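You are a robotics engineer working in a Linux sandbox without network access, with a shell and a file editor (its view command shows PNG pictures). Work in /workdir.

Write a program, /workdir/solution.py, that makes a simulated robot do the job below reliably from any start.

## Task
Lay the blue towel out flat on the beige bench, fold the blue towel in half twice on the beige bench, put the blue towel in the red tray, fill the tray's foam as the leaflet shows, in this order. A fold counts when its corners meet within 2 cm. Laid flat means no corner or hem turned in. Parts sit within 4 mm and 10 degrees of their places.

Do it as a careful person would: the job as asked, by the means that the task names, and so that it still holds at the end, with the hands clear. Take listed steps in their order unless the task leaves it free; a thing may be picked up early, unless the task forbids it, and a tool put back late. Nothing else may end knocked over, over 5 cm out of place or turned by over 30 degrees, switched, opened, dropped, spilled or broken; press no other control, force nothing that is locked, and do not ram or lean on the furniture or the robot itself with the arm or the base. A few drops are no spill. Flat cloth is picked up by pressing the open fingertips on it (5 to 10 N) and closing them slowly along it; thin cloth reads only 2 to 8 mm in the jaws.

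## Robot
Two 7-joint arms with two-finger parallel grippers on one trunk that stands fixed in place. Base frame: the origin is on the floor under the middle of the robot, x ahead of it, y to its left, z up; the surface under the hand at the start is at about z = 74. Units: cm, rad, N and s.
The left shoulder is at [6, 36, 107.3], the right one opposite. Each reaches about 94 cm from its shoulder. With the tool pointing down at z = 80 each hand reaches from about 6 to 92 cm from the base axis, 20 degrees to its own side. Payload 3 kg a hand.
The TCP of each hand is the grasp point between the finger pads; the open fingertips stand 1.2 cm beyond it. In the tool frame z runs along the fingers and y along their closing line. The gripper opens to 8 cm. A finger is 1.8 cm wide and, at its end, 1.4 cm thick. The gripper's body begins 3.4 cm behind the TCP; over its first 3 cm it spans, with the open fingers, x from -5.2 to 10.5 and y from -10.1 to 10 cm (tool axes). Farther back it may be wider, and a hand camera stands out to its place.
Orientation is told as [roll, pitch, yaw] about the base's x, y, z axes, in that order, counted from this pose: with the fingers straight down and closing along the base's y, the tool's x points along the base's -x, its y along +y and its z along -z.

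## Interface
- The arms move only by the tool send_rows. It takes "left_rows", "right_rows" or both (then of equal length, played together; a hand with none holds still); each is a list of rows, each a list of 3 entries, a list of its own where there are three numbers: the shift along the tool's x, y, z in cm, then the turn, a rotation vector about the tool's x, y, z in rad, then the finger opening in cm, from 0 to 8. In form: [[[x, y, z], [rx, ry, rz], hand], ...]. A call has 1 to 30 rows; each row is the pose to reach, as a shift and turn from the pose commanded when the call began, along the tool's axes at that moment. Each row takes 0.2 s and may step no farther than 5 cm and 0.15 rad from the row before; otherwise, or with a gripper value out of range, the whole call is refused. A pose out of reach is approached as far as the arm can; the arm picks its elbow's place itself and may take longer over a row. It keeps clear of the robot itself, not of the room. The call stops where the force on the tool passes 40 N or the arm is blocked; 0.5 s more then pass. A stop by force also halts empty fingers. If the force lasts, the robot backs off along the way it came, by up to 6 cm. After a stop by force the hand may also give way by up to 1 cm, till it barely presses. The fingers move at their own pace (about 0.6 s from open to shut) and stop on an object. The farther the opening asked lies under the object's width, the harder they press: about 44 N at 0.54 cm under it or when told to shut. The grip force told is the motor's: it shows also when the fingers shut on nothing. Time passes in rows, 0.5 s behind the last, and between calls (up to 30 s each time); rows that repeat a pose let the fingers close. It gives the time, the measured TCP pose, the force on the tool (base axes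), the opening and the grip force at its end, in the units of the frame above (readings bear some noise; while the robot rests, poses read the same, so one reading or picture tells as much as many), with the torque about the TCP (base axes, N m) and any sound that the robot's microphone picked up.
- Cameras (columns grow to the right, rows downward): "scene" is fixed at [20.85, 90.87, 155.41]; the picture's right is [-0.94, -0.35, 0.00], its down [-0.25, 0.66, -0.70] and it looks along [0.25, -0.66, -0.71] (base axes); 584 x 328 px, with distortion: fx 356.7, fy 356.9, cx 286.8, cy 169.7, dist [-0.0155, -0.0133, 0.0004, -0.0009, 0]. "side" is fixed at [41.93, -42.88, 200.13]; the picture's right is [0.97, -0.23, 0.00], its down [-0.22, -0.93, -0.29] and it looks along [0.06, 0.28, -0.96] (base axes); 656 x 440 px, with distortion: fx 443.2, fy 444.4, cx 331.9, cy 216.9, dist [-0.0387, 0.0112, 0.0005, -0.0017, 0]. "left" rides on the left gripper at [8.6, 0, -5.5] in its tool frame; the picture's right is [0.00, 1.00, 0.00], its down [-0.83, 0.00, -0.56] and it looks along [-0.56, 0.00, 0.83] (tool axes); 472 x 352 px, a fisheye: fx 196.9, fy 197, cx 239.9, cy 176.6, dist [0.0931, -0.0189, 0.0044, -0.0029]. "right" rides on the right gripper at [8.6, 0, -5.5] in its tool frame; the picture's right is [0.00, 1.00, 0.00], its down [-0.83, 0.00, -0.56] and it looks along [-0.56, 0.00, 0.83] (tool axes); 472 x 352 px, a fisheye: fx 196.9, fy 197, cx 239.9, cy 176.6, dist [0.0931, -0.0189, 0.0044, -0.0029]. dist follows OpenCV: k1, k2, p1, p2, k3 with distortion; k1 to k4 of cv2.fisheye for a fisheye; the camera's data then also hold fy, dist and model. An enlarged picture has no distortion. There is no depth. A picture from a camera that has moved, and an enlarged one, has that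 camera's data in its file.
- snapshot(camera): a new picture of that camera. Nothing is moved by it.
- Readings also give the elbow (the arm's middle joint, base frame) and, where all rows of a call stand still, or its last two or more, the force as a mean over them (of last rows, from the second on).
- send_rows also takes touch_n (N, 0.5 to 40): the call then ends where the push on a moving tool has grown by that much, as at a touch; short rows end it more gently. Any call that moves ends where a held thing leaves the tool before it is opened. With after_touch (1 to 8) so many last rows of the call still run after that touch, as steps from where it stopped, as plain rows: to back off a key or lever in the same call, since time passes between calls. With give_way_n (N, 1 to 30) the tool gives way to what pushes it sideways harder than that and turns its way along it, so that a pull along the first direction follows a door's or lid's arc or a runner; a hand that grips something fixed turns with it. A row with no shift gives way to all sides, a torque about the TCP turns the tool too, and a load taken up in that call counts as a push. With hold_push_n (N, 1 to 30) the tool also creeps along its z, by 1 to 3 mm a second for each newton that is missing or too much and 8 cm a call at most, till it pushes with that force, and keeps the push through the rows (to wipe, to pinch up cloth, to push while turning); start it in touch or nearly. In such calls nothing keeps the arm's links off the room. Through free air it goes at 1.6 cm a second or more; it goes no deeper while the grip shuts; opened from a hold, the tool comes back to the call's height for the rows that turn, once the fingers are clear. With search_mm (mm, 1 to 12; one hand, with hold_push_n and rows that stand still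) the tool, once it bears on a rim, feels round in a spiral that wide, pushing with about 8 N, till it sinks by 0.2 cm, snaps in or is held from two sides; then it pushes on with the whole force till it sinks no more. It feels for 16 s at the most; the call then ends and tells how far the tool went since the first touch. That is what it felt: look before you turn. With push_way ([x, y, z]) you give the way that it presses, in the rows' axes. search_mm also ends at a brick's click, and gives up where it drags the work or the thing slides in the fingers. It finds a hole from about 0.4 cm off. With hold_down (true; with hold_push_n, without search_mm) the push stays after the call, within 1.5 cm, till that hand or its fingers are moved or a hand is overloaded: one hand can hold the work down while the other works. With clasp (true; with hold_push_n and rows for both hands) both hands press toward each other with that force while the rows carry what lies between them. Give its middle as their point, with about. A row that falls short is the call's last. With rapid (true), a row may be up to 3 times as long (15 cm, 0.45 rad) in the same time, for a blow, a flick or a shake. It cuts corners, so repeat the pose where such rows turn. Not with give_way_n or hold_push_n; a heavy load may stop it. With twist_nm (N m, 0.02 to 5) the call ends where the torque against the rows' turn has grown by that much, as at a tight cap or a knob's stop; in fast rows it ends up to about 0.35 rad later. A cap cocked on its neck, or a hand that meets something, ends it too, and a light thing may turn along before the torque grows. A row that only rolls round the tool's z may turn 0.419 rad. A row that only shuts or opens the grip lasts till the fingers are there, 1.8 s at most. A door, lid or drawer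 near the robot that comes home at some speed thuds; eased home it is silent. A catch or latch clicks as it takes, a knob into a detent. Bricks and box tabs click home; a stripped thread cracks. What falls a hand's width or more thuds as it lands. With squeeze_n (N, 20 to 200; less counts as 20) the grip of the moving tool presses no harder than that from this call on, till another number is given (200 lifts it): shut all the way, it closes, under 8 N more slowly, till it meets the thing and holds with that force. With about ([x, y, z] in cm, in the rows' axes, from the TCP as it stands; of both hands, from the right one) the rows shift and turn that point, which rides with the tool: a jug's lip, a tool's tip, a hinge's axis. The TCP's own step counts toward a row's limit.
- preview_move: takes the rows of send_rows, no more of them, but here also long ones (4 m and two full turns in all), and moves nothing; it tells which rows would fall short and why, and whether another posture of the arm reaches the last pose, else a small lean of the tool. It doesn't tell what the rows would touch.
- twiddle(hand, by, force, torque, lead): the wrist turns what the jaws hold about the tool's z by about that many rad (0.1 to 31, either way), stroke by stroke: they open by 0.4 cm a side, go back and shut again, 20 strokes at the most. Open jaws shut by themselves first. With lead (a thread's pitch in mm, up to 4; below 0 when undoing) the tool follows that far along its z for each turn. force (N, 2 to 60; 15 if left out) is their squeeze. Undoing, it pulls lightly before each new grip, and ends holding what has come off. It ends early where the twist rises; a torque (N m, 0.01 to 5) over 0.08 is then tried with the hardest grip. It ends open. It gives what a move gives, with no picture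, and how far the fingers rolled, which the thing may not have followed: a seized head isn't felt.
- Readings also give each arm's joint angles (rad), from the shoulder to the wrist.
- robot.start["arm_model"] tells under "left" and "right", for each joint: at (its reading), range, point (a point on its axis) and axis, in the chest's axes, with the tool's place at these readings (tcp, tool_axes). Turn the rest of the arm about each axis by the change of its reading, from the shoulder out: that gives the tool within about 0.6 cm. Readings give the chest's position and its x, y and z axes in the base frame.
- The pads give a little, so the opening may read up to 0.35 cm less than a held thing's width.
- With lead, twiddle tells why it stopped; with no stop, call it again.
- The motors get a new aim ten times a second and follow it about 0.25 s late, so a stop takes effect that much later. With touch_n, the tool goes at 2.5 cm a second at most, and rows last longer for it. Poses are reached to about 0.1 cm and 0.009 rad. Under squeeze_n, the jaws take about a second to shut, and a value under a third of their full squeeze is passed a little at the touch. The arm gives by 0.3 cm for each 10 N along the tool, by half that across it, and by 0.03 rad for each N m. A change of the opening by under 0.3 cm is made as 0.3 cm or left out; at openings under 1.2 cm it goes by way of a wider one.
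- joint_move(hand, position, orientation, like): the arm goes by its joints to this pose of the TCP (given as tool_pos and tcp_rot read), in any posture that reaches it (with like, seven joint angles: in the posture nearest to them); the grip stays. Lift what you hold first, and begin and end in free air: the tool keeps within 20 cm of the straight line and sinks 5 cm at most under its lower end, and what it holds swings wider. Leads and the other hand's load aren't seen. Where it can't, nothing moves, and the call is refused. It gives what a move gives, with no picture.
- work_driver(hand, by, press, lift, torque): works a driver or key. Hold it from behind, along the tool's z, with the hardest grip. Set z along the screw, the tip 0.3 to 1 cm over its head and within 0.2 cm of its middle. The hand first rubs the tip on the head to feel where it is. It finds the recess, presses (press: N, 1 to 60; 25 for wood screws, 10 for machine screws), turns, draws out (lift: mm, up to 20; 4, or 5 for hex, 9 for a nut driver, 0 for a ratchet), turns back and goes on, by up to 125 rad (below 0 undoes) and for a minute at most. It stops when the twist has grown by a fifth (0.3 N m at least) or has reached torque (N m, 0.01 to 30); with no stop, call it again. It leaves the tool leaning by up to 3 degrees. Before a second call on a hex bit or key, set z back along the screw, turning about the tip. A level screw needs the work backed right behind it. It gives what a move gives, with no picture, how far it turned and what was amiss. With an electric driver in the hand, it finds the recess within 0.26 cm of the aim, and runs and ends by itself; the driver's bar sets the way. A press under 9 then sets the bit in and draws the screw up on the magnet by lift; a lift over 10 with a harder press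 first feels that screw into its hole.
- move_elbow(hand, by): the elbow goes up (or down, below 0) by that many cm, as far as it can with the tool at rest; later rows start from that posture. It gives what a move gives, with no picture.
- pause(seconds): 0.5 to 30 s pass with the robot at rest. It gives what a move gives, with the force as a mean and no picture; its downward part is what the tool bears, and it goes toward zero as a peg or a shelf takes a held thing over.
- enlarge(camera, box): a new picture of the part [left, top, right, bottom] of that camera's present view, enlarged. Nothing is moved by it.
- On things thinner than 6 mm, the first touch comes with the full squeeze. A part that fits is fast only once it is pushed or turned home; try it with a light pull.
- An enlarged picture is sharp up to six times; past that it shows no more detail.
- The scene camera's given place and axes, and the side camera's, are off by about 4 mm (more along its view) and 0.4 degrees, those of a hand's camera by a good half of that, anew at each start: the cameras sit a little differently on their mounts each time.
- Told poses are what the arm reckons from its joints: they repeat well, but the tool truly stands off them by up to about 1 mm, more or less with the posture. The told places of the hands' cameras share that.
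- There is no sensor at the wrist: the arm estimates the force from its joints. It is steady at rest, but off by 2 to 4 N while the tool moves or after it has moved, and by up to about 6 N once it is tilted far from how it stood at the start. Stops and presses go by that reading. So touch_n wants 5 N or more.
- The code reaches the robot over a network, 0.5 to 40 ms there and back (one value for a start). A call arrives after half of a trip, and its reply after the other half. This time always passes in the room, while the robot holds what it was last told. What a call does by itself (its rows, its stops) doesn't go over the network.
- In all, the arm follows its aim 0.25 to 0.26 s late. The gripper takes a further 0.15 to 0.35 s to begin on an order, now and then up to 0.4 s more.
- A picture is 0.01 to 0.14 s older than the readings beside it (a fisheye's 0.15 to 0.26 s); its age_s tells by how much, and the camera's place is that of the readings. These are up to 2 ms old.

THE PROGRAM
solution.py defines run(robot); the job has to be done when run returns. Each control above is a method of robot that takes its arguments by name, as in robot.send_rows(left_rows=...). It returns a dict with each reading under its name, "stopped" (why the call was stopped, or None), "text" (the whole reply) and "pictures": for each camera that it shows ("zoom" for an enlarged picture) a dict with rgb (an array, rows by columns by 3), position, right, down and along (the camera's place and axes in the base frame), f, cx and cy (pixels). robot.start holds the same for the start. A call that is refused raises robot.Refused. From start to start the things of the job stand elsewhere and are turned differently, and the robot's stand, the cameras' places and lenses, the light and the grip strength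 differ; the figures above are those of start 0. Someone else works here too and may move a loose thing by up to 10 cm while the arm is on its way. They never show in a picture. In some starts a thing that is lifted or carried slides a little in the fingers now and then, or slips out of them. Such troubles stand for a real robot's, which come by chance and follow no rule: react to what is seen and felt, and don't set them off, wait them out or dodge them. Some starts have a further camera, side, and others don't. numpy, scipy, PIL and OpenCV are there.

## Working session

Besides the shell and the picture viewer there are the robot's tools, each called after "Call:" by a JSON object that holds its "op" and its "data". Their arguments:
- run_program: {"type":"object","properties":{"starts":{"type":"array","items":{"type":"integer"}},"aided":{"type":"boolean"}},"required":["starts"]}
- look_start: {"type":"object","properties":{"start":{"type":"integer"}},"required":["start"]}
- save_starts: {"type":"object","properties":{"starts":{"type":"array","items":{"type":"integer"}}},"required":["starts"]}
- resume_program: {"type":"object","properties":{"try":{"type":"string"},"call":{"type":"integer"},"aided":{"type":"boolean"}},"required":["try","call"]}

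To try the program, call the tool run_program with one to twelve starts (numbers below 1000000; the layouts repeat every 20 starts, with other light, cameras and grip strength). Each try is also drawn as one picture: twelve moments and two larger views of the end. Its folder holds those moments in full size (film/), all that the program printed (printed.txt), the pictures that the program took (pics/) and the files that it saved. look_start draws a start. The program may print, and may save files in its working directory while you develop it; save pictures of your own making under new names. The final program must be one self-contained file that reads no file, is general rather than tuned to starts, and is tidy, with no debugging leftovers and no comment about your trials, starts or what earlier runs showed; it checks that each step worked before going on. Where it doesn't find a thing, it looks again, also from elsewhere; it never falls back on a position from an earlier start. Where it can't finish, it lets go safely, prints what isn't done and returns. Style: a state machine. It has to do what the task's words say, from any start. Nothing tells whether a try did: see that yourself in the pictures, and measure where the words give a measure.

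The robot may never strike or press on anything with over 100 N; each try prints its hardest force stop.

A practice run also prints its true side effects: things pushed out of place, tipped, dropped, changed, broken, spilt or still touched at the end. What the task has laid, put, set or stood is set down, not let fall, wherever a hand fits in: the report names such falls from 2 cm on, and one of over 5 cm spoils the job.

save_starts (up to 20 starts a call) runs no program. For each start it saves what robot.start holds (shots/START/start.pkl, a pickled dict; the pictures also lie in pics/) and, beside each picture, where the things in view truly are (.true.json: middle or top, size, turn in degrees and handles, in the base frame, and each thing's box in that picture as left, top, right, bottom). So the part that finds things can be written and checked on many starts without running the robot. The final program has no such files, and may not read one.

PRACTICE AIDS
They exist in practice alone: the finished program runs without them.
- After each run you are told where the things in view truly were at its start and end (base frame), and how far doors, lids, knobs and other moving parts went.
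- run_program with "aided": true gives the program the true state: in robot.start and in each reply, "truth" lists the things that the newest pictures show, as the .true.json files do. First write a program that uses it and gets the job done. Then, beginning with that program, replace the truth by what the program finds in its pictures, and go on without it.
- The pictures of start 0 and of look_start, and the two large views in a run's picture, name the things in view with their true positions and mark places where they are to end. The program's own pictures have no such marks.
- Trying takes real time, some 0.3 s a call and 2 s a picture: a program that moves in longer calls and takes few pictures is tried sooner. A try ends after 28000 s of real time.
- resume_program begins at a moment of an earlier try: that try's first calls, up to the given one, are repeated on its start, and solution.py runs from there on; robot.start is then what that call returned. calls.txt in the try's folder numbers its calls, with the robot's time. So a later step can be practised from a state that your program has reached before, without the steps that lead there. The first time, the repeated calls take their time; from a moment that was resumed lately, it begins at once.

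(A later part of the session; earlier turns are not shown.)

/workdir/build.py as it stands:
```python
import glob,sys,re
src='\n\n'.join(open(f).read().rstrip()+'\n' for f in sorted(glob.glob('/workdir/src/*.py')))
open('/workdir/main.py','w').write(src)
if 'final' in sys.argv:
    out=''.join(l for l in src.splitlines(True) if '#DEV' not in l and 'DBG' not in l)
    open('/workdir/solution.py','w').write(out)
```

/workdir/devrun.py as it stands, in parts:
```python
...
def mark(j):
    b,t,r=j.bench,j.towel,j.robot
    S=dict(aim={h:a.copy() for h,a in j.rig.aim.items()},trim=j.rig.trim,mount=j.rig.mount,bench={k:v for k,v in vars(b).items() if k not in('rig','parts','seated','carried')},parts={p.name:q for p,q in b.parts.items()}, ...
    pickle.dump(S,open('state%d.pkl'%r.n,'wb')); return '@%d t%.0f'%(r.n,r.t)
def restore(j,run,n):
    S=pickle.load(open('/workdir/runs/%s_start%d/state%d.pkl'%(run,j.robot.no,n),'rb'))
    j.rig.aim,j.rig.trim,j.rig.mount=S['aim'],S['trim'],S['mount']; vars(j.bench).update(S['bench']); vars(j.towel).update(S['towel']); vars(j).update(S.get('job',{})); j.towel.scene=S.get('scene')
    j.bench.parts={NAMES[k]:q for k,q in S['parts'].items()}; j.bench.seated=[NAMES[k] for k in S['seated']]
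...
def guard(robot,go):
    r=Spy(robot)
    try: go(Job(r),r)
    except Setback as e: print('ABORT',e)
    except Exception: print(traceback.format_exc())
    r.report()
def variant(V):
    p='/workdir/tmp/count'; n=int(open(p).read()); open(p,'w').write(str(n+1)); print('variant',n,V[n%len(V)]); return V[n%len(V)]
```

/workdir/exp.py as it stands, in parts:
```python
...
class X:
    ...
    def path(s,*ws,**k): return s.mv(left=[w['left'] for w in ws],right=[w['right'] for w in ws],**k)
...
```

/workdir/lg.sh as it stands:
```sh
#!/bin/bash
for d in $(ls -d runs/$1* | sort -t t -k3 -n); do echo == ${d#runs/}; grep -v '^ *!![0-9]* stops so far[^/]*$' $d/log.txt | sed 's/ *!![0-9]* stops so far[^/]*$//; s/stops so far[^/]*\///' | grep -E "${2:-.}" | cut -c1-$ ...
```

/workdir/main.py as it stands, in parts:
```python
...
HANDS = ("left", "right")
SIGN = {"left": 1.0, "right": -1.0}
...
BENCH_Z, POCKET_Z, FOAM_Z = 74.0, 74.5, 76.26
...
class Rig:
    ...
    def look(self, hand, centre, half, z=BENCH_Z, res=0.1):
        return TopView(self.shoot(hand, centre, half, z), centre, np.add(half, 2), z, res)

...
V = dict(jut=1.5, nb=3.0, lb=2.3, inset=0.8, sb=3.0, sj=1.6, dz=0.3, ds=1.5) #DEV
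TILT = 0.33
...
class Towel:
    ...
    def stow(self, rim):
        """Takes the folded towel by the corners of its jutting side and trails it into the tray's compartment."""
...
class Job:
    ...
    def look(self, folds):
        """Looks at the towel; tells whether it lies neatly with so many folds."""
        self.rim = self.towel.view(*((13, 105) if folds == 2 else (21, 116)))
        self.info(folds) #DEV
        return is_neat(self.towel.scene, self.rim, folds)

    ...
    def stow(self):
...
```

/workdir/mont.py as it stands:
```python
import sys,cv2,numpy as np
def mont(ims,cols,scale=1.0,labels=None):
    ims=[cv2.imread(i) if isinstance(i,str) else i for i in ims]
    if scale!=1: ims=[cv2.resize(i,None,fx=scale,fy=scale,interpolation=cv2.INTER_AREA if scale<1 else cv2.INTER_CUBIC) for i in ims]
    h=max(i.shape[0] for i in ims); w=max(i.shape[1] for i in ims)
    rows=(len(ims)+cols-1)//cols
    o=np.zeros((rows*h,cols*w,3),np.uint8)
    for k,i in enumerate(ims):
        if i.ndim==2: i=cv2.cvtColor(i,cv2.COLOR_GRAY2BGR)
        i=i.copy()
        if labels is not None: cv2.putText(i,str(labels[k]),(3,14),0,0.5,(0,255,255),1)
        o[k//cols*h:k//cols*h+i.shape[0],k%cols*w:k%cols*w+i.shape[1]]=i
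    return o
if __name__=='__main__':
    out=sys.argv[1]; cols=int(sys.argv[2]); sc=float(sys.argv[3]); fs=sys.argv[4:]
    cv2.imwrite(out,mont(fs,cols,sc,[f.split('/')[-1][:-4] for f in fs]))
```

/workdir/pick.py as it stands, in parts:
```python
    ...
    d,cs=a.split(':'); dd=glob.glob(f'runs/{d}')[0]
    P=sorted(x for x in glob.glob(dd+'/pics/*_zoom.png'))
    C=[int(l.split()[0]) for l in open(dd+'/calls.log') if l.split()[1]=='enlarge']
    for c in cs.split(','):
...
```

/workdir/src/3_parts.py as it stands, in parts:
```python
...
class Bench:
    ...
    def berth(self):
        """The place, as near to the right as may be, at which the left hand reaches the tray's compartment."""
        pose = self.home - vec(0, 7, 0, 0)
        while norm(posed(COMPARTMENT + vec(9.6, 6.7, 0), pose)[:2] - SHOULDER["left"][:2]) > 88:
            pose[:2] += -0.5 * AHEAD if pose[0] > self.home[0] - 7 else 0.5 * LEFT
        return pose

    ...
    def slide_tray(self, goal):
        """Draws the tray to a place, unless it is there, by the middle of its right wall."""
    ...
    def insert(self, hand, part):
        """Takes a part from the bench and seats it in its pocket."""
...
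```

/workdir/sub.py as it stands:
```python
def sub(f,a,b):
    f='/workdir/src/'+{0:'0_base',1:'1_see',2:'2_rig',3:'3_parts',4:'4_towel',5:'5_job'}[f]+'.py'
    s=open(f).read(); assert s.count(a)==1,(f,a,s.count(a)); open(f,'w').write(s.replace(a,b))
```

View /workdir/tmp/a.png

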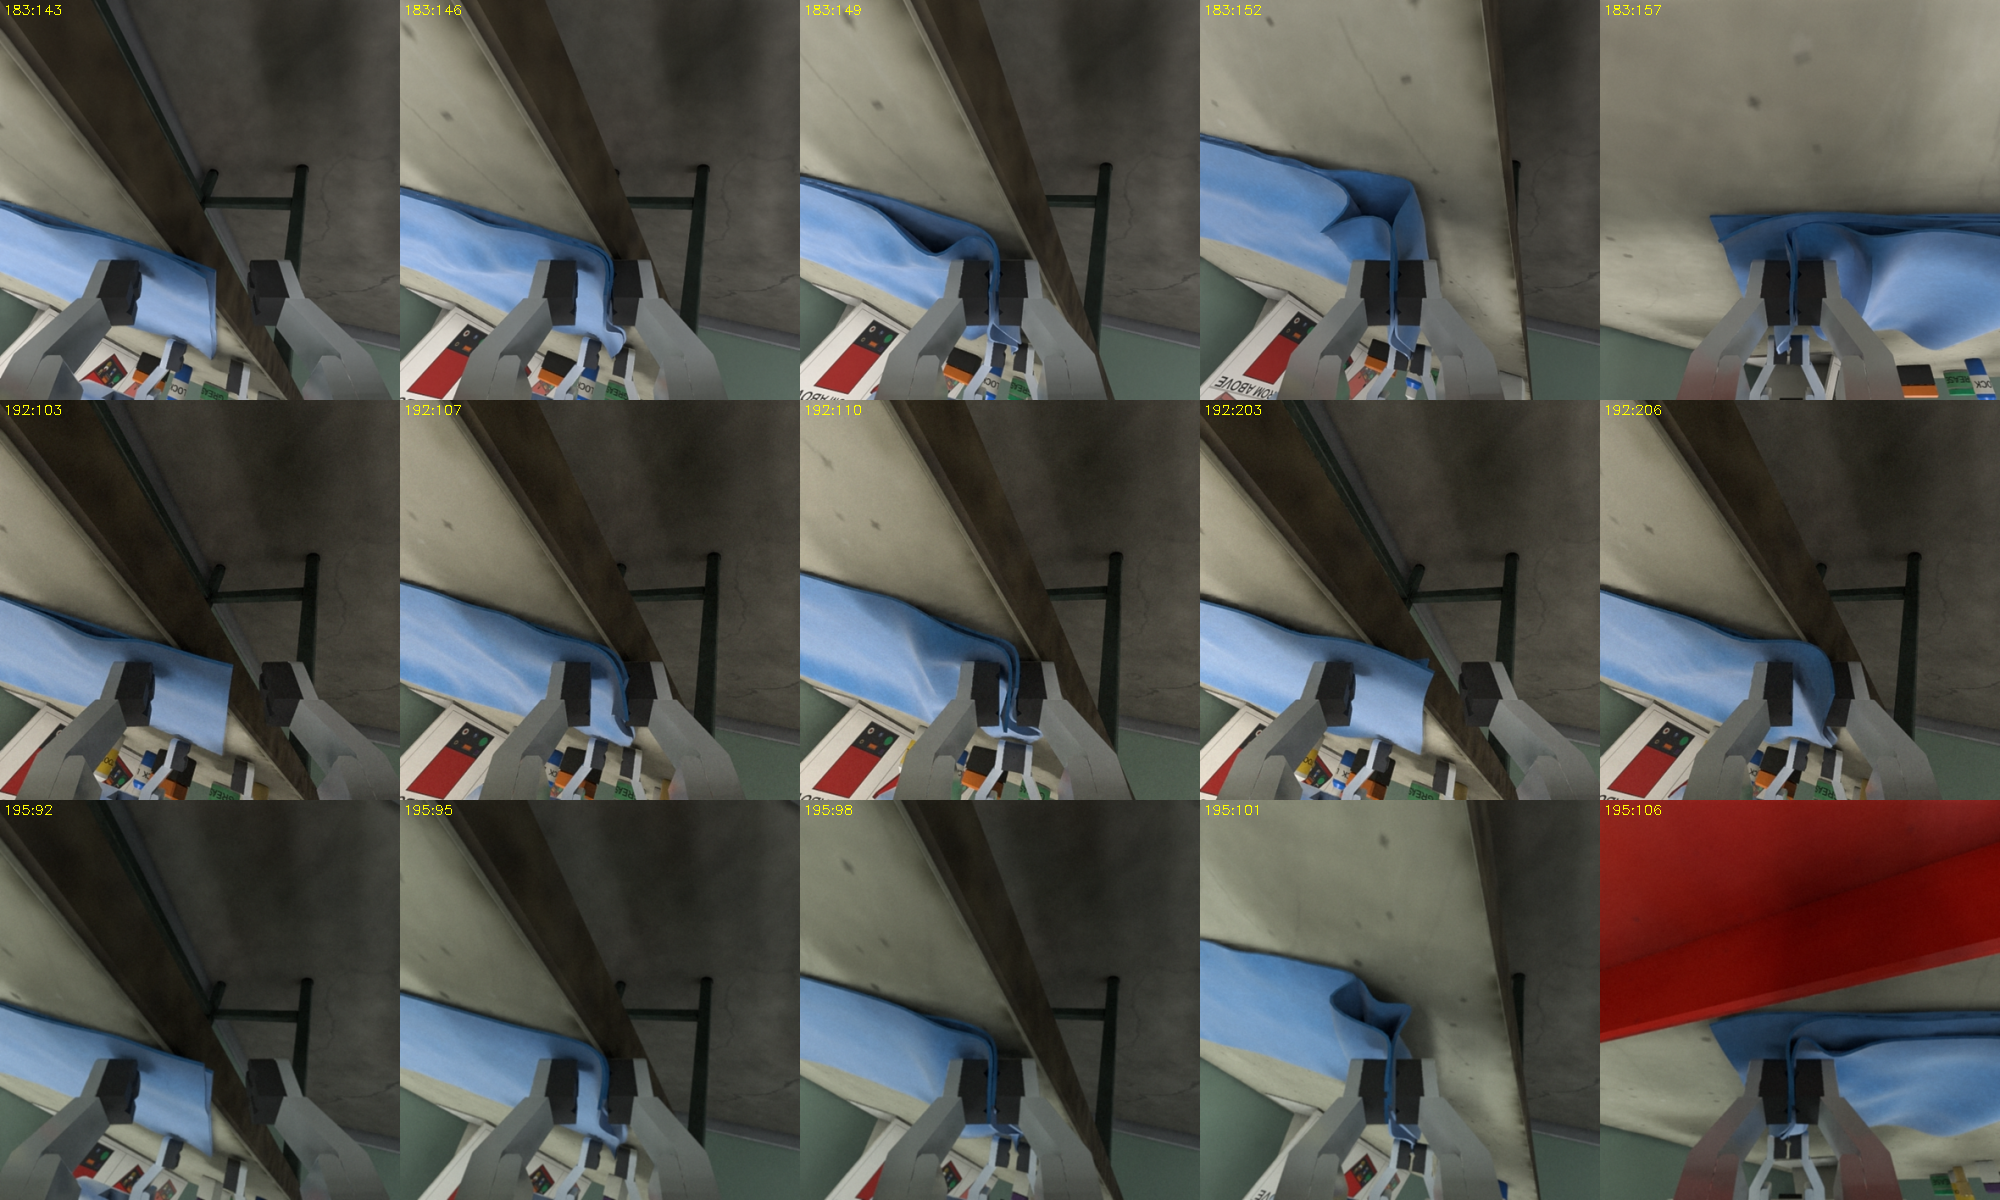

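```bash
cd /workdir; python - <<'EOF'
import glob,cv2,numpy as np
from mont import mont
ims=[]
for d,cs in (('066_start183',(143,146,149,152)),('066_start192',(103,107,110,203,206,209)),('066_start195',(95,98))):
    dd='runs/'+d; P=sorted(glob.glob(dd+'/pics/*_zoom.png')); C=[int(l.split()[0]) for l in open(dd+'/calls.log') if l.split()[1]=='enlarge']
    for c in cs:
        i=cv2.imread(P[C.index(c)]); h,w=i.shape[:2]; i=i[int(h*.66):,int(w*.28):int(w*.68)]; i=cv2.resize(i,(440,374),interpolation=cv2.INTER_CUBIC); cv2.putText(i,d[-3:]+':%d'%c,(3,14),0,.5,(0,255,255),1); ims.append(i)
cv2.imwrite('tmp/a.png',mont(ims,4))
EOF
```

```text
(no output)
```

View /workdir/tmp/a.png

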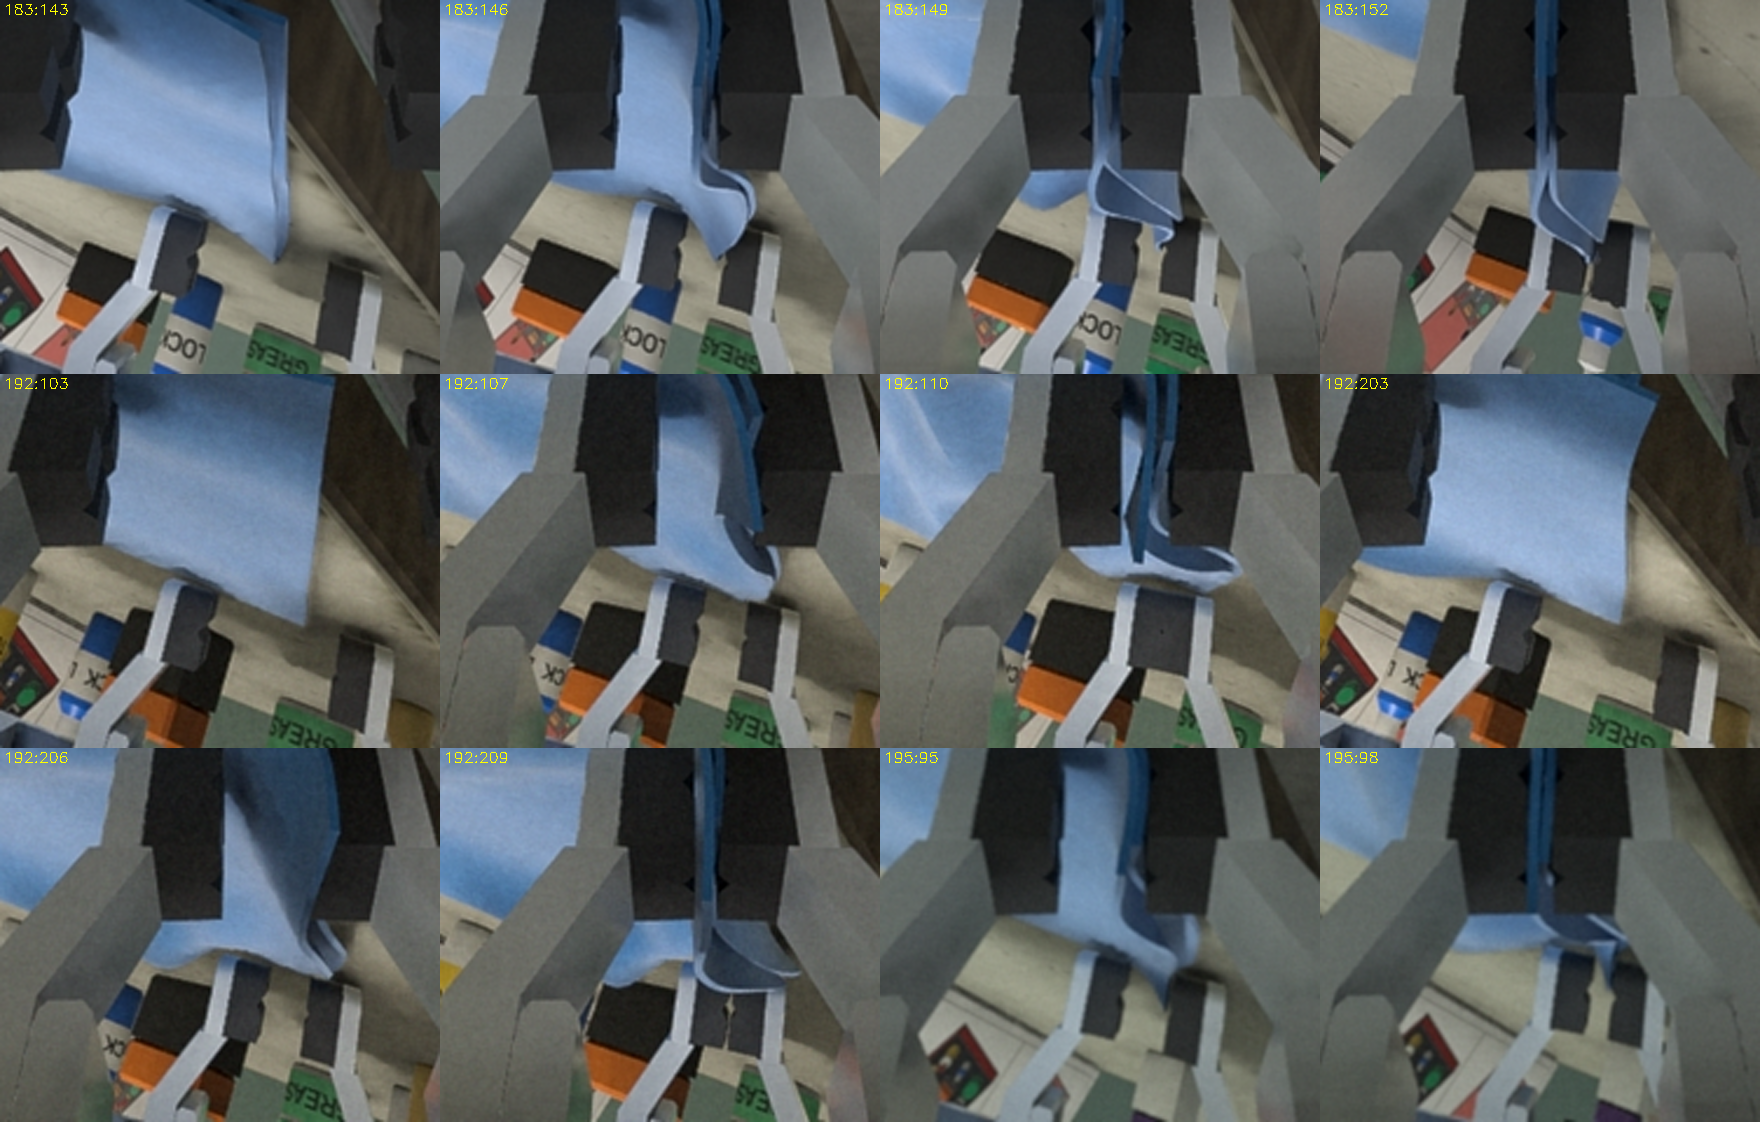

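```bash
cd /workdir; cat > tmp/ed2.py <<'EOF'
import sys; sys.path.insert(0,'/workdir')
from sub import sub
sub(4,"box.v * (aside - SIGN[hand] * V['inset'])), BENCH_Z + thickness)","box.v * (aside - SIGN[hand] * INSET[hand])), BENCH_Z + thickness)")
sub(4,"""return sides["left"] - sides["right"] - 2 * V['inset'] - 1.4""","""return sides["left"] - sides["right"] - sum(INSET.values()) - 1.4""")
sub(4,"span / 2 + V['inset'] + 0.7","""span / 2 + INSET["right"] + 0.7""")
sub(4,'TILT = 0.33\n','TILT = 0.33\nINSET = {"left": 1.4, "right": 0.8}\n')
sub(4,'dict.fromkeys(HANDS, TILT), 0.5)','dict.fromkeys(HANDS, V.get("st", 0)), 0.5)')
EOF
python tmp/ed2.py; python build.py; echo 0 > tmp/count; cat > solution.py <<'EOF'
import sys
sys.path.insert(0,'/workdir')
from devrun import *
AT={164:119,165:133,171:107,173:102,178:251,179:382}
def run(robot): guard(robot,go)
def go(j,r):
    main.V['pics']=1; main.V.update(variant([dict(sb=3.0),dict(sb=2.2)]))
    restore(j,'061',AT[r.no]); t,rig,b=j.towel,j.rig,j.bench
    b.slide_tray(b.berth()); j.look(2); print(j.mark())
    t.stow(j.rim); j.look(2)
EOF
```

```text
(no output)
```

Call:
{"op": "resume_program", "data": {"try": "061_start164", "call": 119, "aided": true}}

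```text
start 164: the program ran to its end; ended at 294 s after 45 calls; force stops 0; side effects: none; picture: runs/067_start164/film.png
truly, at the start (base frame, cm): blue towel middle [71.4, 5.6, 76.0], its own corners [[73.8, 6.3, 74.1], [79.7, -1.6, 75.3], [75.1, -6.2, 75.9], [62.4, 13.8, 77.1]], 29% lying open; beige bench top [69.8, 3.0, 74.0], turned -90.0 degrees; red tray top [73.0, -29.0, 74.4], turned -90.0 degrees; grease tin middle [65.1, 15.6, 75.8], turned -90.0 degrees; oil bottle middle [50.9, 31.8, 78.3], turned -137.0 degrees; threadlock bottle middle [57.0, 46.1, 77.5], turned 121.0 degrees; bit case middle [68.8, 24.3, 76.1], turned -10.0 degrees; earplug case middle [69.6, 30.0, 76.0], turned -17.0 degrees; air coupling middle [62.7, 37.2, 76.1], turned 115.0 degrees; red tray middle [66.5, -29.0, 75.5], turned -90.0 degrees; leaflet middle [86.0, 40.6, 88.3], turned -89.0 degrees
truly, at the end (base frame, cm): blue towel middle [64.6, -23.8, 74.8], its own corners [[72.5, -31.5, 75.4], [72.3, -31.3, 74.5], [72.7, -31.6, 74.7], [73.0, -31.3, 75.1]], 26% lying open; beige bench top [69.8, 3.0, 74.0], turned -90.0 degrees; red tray top [65.8, -24.0, 74.4], turned -90.0 degrees; grease tin middle [64.2, 53.7, 75.8], turned 6.0 degrees; oil bottle middle [50.9, 31.8, 78.3], turned -137.0 degrees; threadlock bottle middle [57.0, 46.1, 77.5], turned 121.0 degrees; bit case middle [69.2, 44.8, 76.1], turned 180.0 degrees; earplug case middle [69.6, 30.0, 76.0], turned -17.0 degrees; air coupling middle [62.7, 37.2, 76.1], turned 115.0 degrees; red tray middle [59.3, -24.0, 75.5], turned -90.0 degrees; leaflet middle [86.0, 40.6, 88.3], turned -89.0 degrees
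```

Call:
{"op": "resume_program", "data": {"try": "061_start164", "call": 119, "aided": true}}

```text
start 164: the program ran to its end; ended at 291 s after 43 calls; force stops 0; side effects: none; picture: runs/068_start164/film.png
truly, at the start (base frame, cm): blue towel middle [71.4, 5.6, 76.0], its own corners [[73.8, 6.3, 74.1], [79.7, -1.6, 75.3], [75.1, -6.2, 75.9], [62.4, 13.8, 77.1]], 29% lying open; beige bench top [69.8, 3.0, 74.0], turned -90.0 degrees; red tray top [73.0, -29.0, 74.4], turned -90.0 degrees; grease tin middle [65.1, 15.6, 75.8], turned -90.0 degrees; oil bottle middle [50.9, 31.8, 78.3], turned -137.0 degrees; threadlock bottle middle [57.0, 46.1, 77.5], turned 121.0 degrees; bit case middle [68.8, 24.3, 76.1], turned -10.0 degrees; earplug case middle [69.6, 30.0, 76.0], turned -17.0 degrees; air coupling middle [62.7, 37.2, 76.1], turned 115.0 degrees; red tray middle [66.5, -29.0, 75.5], turned -90.0 degrees; leaflet middle [86.0, 40.6, 88.3], turned -89.0 degrees
truly, at the end (base frame, cm): blue towel middle [65.8, -24.0, 74.8], its own corners [[74.0, -31.4, 75.5], [72.4, -31.6, 74.5], [73.3, -31.8, 74.7], [74.3, -31.8, 75.3]], 25% lying open; beige bench top [69.8, 3.0, 74.0], turned -90.0 degrees; red tray top [65.7, -24.0, 74.4], turned -90.0 degrees; grease tin middle [64.2, 53.7, 75.8], turned 6.0 degrees; oil bottle middle [50.9, 31.8, 78.3], turned -137.0 degrees; threadlock bottle middle [57.0, 46.1, 77.5], turned 121.0 degrees; bit case middle [69.2, 44.8, 76.1], turned 180.0 degrees; earplug case middle [69.6, 30.0, 76.0], turned -17.0 degrees; air coupling middle [62.7, 37.2, 76.1], turned 115.0 degrees; red tray middle [59.2, -24.0, 75.5], turned -90.0 degrees; leaflet middle [86.0, 40.6, 88.3],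 turned -89.0 degrees
```

```bash
cd /workdir; ./lg.sh 067; ./lg.sh 068
```

```text
== 067_start164
variant 0 {'sb': 3.0}
[look2] #14 t245/48 (26.8 8.0 0.9) (26.0 7.7 0.1) (25.8 7.4 0.3) (27.1 7.6 0.6) 0.26 top 2.0 MEET 1.3
   neat True [16.71 16.91] area 284 fill 1.004 gap 0.8 groove 0.0 0.0 c [23.18  6.22] -0.51
@14 t245
  press [(0.26, 6), (0.28, 7)][pinned] #18 t251/67 (26.8 7.9 1.0) (26.0 7.7 0.1) (25.8 7.4 0.3) (27.1 7.6 0.6) 0.26 top 1.8 MEET 1.4
  !!19 stopped in row 12 (right hand): the held thing left the tool
[narrow] #21 t257/109 (26.0 7.7 1.0) (26.0 7.7 0.1) (25.8 7.4 0.3) (27.0 7.5 0.7) 0.24 top 1.9 MEET 1.1
[shut] #24 t264/149 (26.0 7.3 1.1) (26.3 7.5 0.1) (26.3 7.1 0.3) (27.5 7.3 0.7) 0.24 top 2.1 MEET 1.4
 lifted [0.84, 0.68]
[lifted] #27 t266/162 (26.6 7.0 1.0) (27.0 7.2 0.1) (26.8 6.9 0.3) (28.0 7.0 0.7) 0.21 top 4.7 MEET 1.4
  span 15.0 [ 0  1  4 12]
[hung] #35 t276/219 (29.5 -14.0 3.5) (27.5 -13.9 2.3) (27.6 -14.2 1.9) (29.6 -13.5 2.0) 0.06 top 19.5 MEET 2.2
[down] #38 t282/253 (27.0 -14.1 1.4) (26.8 -13.9 0.5) (27.1 -14.2 0.7) (27.5 -13.9 1.1) 0.22 top 3.7 MEET 0.7
[open] #40 t286/280 (26.8 -14.1 1.4) (26.5 -13.9 0.5) (26.8 -14.2 0.7) (27.2 -14.0 1.1) 0.25 top 2.7 MEET 0.7
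[look2] #43 t294/299 (26.5 -14.0 1.4) (26.3 -13.8 0.5) (26.8 -14.1 0.7) (27.0 -13.8 1.1) 0.26 top 2.0 MEET 0.7
   neat True [17.   16.85] area 287 fill 1.004 gap 0.3 groove 0.0 0.0 c [ 18.3  -18.14] 0.03
[end] #43 t294/299 (26.5 -14.0 1.4) (26.3 -13.8 0.5) (26.8 -14.1 0.7) (27.0 -13.8 1.1) 0.26 top 2.0 MEET 0.7
END tray [-7.2  5. ] 0.0 oil 63.51/-0.50/0 gre 72.93/-0.50/0 bit 70.45/-0.50/-90 thr 71.43/-0.50/0 air 69.56/-0.50/0 ear 49.22/-0.50/-17
== 068_start164
variant 1 {'sb': 2.2}
[look2] #14 t245/43 (26.8 8.0 0.9) (26.0 7.7 0.1) (25.8 7.4 0.3) (27.1 7.6 0.6) 0.26 top 2.0 MEET 1.3
   neat True [16.84 17.04] area 288 fill 1.004 gap 0.8 groove 0.0 0.0 c [23.44  6.32] -0.51
@14 t245
  press [(0.25, 6), (0.29, 8)][pinned] #18 t250/61 (26.8 7.9 1.0) (26.0 7.7 0.1) (25.8 7.4 0.3) (27.1 7.6 0.6) 0.26 top 1.8 MEET 1.3
[narrow] #20 t254/82 (26.1 7.8 1.0) (25.8 7.7 0.1) (25.8 7.4 0.3) (26.8 7.5 0.7) 0.25 top 1.9 MEET 1.0
[shut] #23 t257/105 (26.5 7.7 1.0) (26.0 7.7 0.1) (26.0 7.3 0.3) (27.1 7.4 0.7) 0.24 top 2.2 MEET 1.2
 lifted [0.38, 0.68]
[lifted] #26 t259/120 (27.0 7.6 1.0) (26.5 7.5 0.1) (26.5 7.2 0.3) (27.5 7.2 0.7) 0.21 top 4.7 MEET 1.1
  span 14.5 [-1  1  6]
[hung] #33 t268/195 (29.5 -13.1 2.8) (27.5 -14.3 2.3) (27.8 -14.3 1.8) (29.8 -13.8 2.0) 0.07 top 19.2 MEET 2.3
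[down] #36 t274/244 (28.5 -13.9 1.5) (26.8 -14.1 0.5) (27.6 -14.4 0.7) (28.6 -14.3 1.3) 0.23 top 3.1 MEET 1.8
[open] #38 t283/304 (28.2 -13.9 1.5) (26.6 -14.1 0.5) (27.5 -14.3 0.7) (28.5 -14.3 1.3) 0.24 top 2.2 MEET 1.8
[look2] #41 t291/321 (28.0 -13.9 1.5) (26.5 -14.1 0.5) (27.3 -14.3 0.7) (28.3 -14.3 1.3) 0.25 top 2.2 MEET 1.9
   neat True [17.11 16.95] area 291 fill 1.002 gap 0.2 groove 0.0 0.0 c [ 19.72 -18.36] 0.01
[end] #41 t291/321 (28.0 -13.9 1.5) (26.5 -14.1 0.5) (27.3 -14.3 0.7) (28.3 -14.3 1.3) 0.25 top 2.2 MEET 1.9
END tray [-7.3  5. ] 0.0 oil 63.51/-0.50/0 gre 72.96/-0.50/0 bit 70.48/-0.50/-90 thr 71.45/-0.50/0 air 69.58/-0.50/0 ear 49.25/-0.50/-17
```

```bash
cd /workdir; wc -l src/*.py; cat src/0_base.py; cat build.py; cat devrun.py; cat sub.py
```

```text
  162 src/0_base.py
  175 src/1_see.py
  171 src/2_rig.py
  328 src/3_parts.py
  489 src/4_towel.py
  214 src/5_job.py
 1539 total
"""Spreads and folds the blue towel, stows it in the red tray and fills the tray's foam."""
import re
from collections import Counter
from contextlib import suppress
from dataclasses import dataclass
from itertools import product
from typing import Callable

import cv2
import numpy as np
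from scipy.ndimage import gaussian_filter1d, map_coordinates
from scipy.optimize import least_squares
from scipy.spatial.transform import Rotation

HANDS = ("left", "right")
SIGN = {"left": 1.0, "right": -1.0}
SHOULDER = {"left": np.array([6.0, 36.0, 107.3]), "right": np.array([6.0, -36.0, 107.3])}
DOWN = np.diag([-1.0, 1.0, -1.0])
BENCH_Z, POCKET_Z, FOAM_Z = 74.0, 74.5, 76.26
TOWEL_SIDE = 33.3


class Setback(Exception):
    """A step did not come off; the state machine decides how to go on."""


def need(condition, complaint):
    if not condition:
        raise Setback(complaint)


# ---------------------------------------------------------------- geometry

def vec(*values):
    return np.array(values, float)


AHEAD, LEFT = vec(1, 0), vec(0, 1)


def norm(v):
    return np.linalg.norm(v, axis=-1)


def unit(v):
    return np.asarray(v, float) / (norm(v)[..., None] + 1e-12)


def perp(v):
    return vec(-v[1], v[0])


def heading(v):
    return float(np.arctan2(v[1], v[0]))


def towards(angle):
    return vec(np.cos(angle), np.sin(angle))


def wrap(angle, period=2 * np.pi):
    return (angle + period / 2) % period - period / 2


def bearing(hand, xy):
    return heading(np.asarray(xy)[:2] - SHOULDER[hand][:2])


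def grid(*ranges):
    return np.stack(np.meshgrid(*ranges, indexing="ij"), -1)


def posed(points, pose):
    """Points of a thing that stands at pose [x, y, z, yaw]."""
    c, s = towards(pose[3])
    return np.asarray(points) @ np.array([[c, s, 0], [-s, c, 0], [0, 0, 1]]) + pose[:3]


def box_distance(offsets, half):
    """Signed distance from a box about the origin."""
    out = np.abs(offsets) - half
    return norm(np.maximum(out, 0)) + np.minimum(out.max(-1), 0)


def frame(yaw, lean=(0.0, 0.0)):
    """Tool axes: fingers down, turned by yaw, then leant by a level rotation vector."""
    turn = Rotation.from_rotvec([lean[0], lean[1], 0]) * Rotation.from_rotvec([0, 0, yaw])
    return turn.as_matrix() @ DOWN


def leaning(side, angle):
    """The lean that takes the gripper's body toward a side."""
    return perp(unit(side)) * angle


def way(xy=None, z=None, yaw=None, lean=None, grip=None):
    """A waypoint [x, y, z, yaw, lean x, lean y, opening]; what is left out stays as it is."""
    blank = (np.nan, np.nan)
    parts = (*(blank if xy is None else xy[:2]), z, yaw, *(blank if lean is None else lean), grip)
    return np.array([np.nan if v is None else v for v in parts], float)


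def filled(waypoint, before):
    return np.where(np.isnan(waypoint), before, waypoint)


def turned(*profile):
    """Points on a body of revolution, from (height, radius) pairs."""
    return np.array([[*(r * towards(a)), z] for z, r in profile for a in np.arange(32) * np.pi / 16])


def boxed(*profile):
    """Points round a block, from (height, half length, half width)."""
    steps = np.linspace(-1, 1, 5 + int(1.5 * profile[0][1]))
    rim = [(i, j) for i in steps for j in steps if 1 in (abs(i), abs(j))]
    return np.array([[i * a, j * b, z] for z, a, b in profile for i, j in rim])


COMPASS = np.array([towards(a) for a in np.arange(24) * np.pi / 12]).T


# ---------------------------------------------------------------- the things of the job

@dataclass(eq=False)
class Part:
    name: str
    colour: Callable        # which tints belong to its coloured portion
    marker: np.ndarray      # points on that portion
    body: np.ndarray        # points on all of it
    waist: float            # the height up to which its sides are straight
    pocket: tuple           # its place in the tray: x, y, yaw
    hole: tuple             # the pocket's radius, or its half length and half width
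    period: float = 0.0     # the turn after which it looks the same; 0 if it is round

    def width(self, twist=0.0):
        return 2 * (self.body[:, :2] @ perp(towards(twist))).max()

    @property
    def height(self):
        return self.body[:, 2].max()


OIL = Part("oil bottle", lambda u, v, w: (u > 0.6) & (v > -0.15), turned((5.95, 0.74), (7.07, 0.74), (8.6, 0.1)),
           turned((0, 1.58), (2.5, 1.58), (5, 1.58), (7.1, 0.74), (8, 0.3), (8.6, 0.1)), 5.0, (-13.5, -7.5, 0), (1.67,))
TIN = Part("grease tin", lambda u, v, w: (u < -0.62) & (v < 0.05), turned((2.8, 2.4), (3.6, 2.4)),
           turned((0, 2.35), (2.5, 2.4), (3.6, 2.4)), 3.6, (-13.0, 7.0, 0), (2.45,))
BITS = Part("bit case", lambda u, v, w: (u > 0.3) & (v < -0.25), boxed((2.42, 2.6, 1.0), (4.05, 2.6, 1.0), (4.2, 2.45, 0.85)),
            boxed((0, 2.65, 1.08), (2.5, 2.65, 1.08), (4.2, 2.65, 1.08)), 4.1, (-7.5, 0.53, np.pi / 2), (2.76, 1.19), np.pi)
LOCK = Part("threadlock bottle", lambda u, v, w: (u < -0.3) & (v > 0.42), turned((3.95, 1.15), (4.03, 1.15)),
            turned((0, 1.15), (2, 1.15), (4, 1.15), (5.8, 0.7), (7.1, 0.15)), 4.0, (-14.0, -0.37, 0), (1.22,))
COUPLING = Part("air coupling", lambda u, v, w: w < 0.72, turned((4.2, 0.6)),
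                turned((0, 0.8), (2.5, 1.03), (4.2, 1.03)), 4.1, (-7.5, -7.5, 0), (0.93,))
PLUGS = Part("earplug case", lambda u, v, w: (u > 0) & (u < 0.5) & (v > 0.3), boxed((2.82, 1.19, 1.19), (3.85, 1.19, 1.19), (4, 1.04, 1.04)),
             boxed((0, 1.28, 1.28), (2.5, 1.28, 1.28), (4, 1.28, 1.28)), 3.9, (-7.2, 8.0, 0), (1.39, 1.39), np.pi / 2)
LEAFLET_ORDER = (OIL, TIN, BITS, LOCK, COUPLING, PLUGS)
TRAY = boxed((0, 17.5, 11.5), (3, 17.5, 11.5))
COMPARTMENT = vec(6.5, 0, 0.4)
LEAFLET = np.array([[10.2 * up, along, 28.7 * up] for up in np.linspace(0, 1, 20) for along in np.linspace(0, 42, 22)])


def pocket_of(part, tray):
    return vec(*posed([*part.pocket[:2], POCKET_Z - BENCH_Z], tray), tray[3] + part.pocket[2])
import glob,sys,re
src='\n\n'.join(open(f).read().rstrip()+'\n' for f in sorted(glob.glob('/workdir/src/*.py')))
open('/workdir/main.py','w').write(src)
if 'final' in sys.argv:
    out=''.join(l for l in src.splitlines(True) if '#DEV' not in l and 'DBG' not in l)
    open('/workdir/solution.py','w').write(out)
import sys,traceback,pickle,os
import main
from main import *
from dev import Spy
NAMES={p.name:p for p in LEAFLET_ORDER}
def mark(j):
    b,t,r=j.bench,j.towel,j.robot
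    S=dict(aim={h:a.copy() for h,a in j.rig.aim.items()},trim=j.rig.trim,mount=j.rig.mount,bench={k:v for k,v in vars(b).items() if k not in('rig','parts','seated','carried')},parts={p.name:q for p,q in b.parts.items()},seated=[p.name for p in b.seated],towel=dict(centre=t.centre,lane=t.lane,hint=t.hint),job=dict(visits=j.visits,done=j.done,rim=j.rim,tried=j.tried),scene=t.scene if j.rim is not None and len(j.done)==1 else None)
    pickle.dump(S,open('state%d.pkl'%r.n,'wb')); return '@%d t%.0f'%(r.n,r.t)
def restore(j,run,n):
    S=pickle.load(open('/workdir/runs/%s_start%d/state%d.pkl'%(run,j.robot.no,n),'rb'))
    j.rig.aim,j.rig.trim,j.rig.mount=S['aim'],S['trim'],S['mount']; vars(j.bench).update(S['bench']); vars(j.towel).update(S['towel']); vars(j).update(S.get('job',{})); j.towel.scene=S.get('scene')
    j.bench.parts={NAMES[k]:q for k,q in S['parts'].items()}; j.bench.seated=[NAMES[k] for k in S['seated']]
def info(j,folds):
    r,rim,v=j.robot,j.rim,j.towel.scene; R=Rectangle(rim); r.tw('look%d'%folds); r.keep('look%d_%d'%(folds,r.n),(rim,v.rgb.astype(np.uint8),v.origin))
    print('   neat',is_neat(v,rim,folds),R.size,'area %.0f fill %.3f gap %.1f'%(area(rim),area(rim)/R.size.prod(),R.corner_gap()),'groove %.1f %.1f'%(grooves(v,rim,1.0),grooves(v,rim,1.8)),'c',R.centre-[r.edge,j.towel.lane],'%.2f'%heading(R.u))
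Job.mark=mark; Job.info=info
def guard(robot,go):
    r=Spy(robot)
    try: go(Job(r),r)
    except Setback as e: print('ABORT',e)
    except Exception: print(traceback.format_exc())
    r.report()
def variant(V):
    p='/workdir/tmp/count'; n=int(open(p).read()); open(p,'w').write(str(n+1)); print('variant',n,V[n%len(V)]); return V[n%len(V)]
def sub(f,a,b):
    f='/workdir/src/'+{0:'0_base',1:'1_see',2:'2_rig',3:'3_parts',4:'4_towel',5:'5_job'}[f]+'.py'
    s=open(f).read(); assert s.count(a)==1,(f,a,s.count(a)); open(f,'w').write(s.replace(a,b))
```

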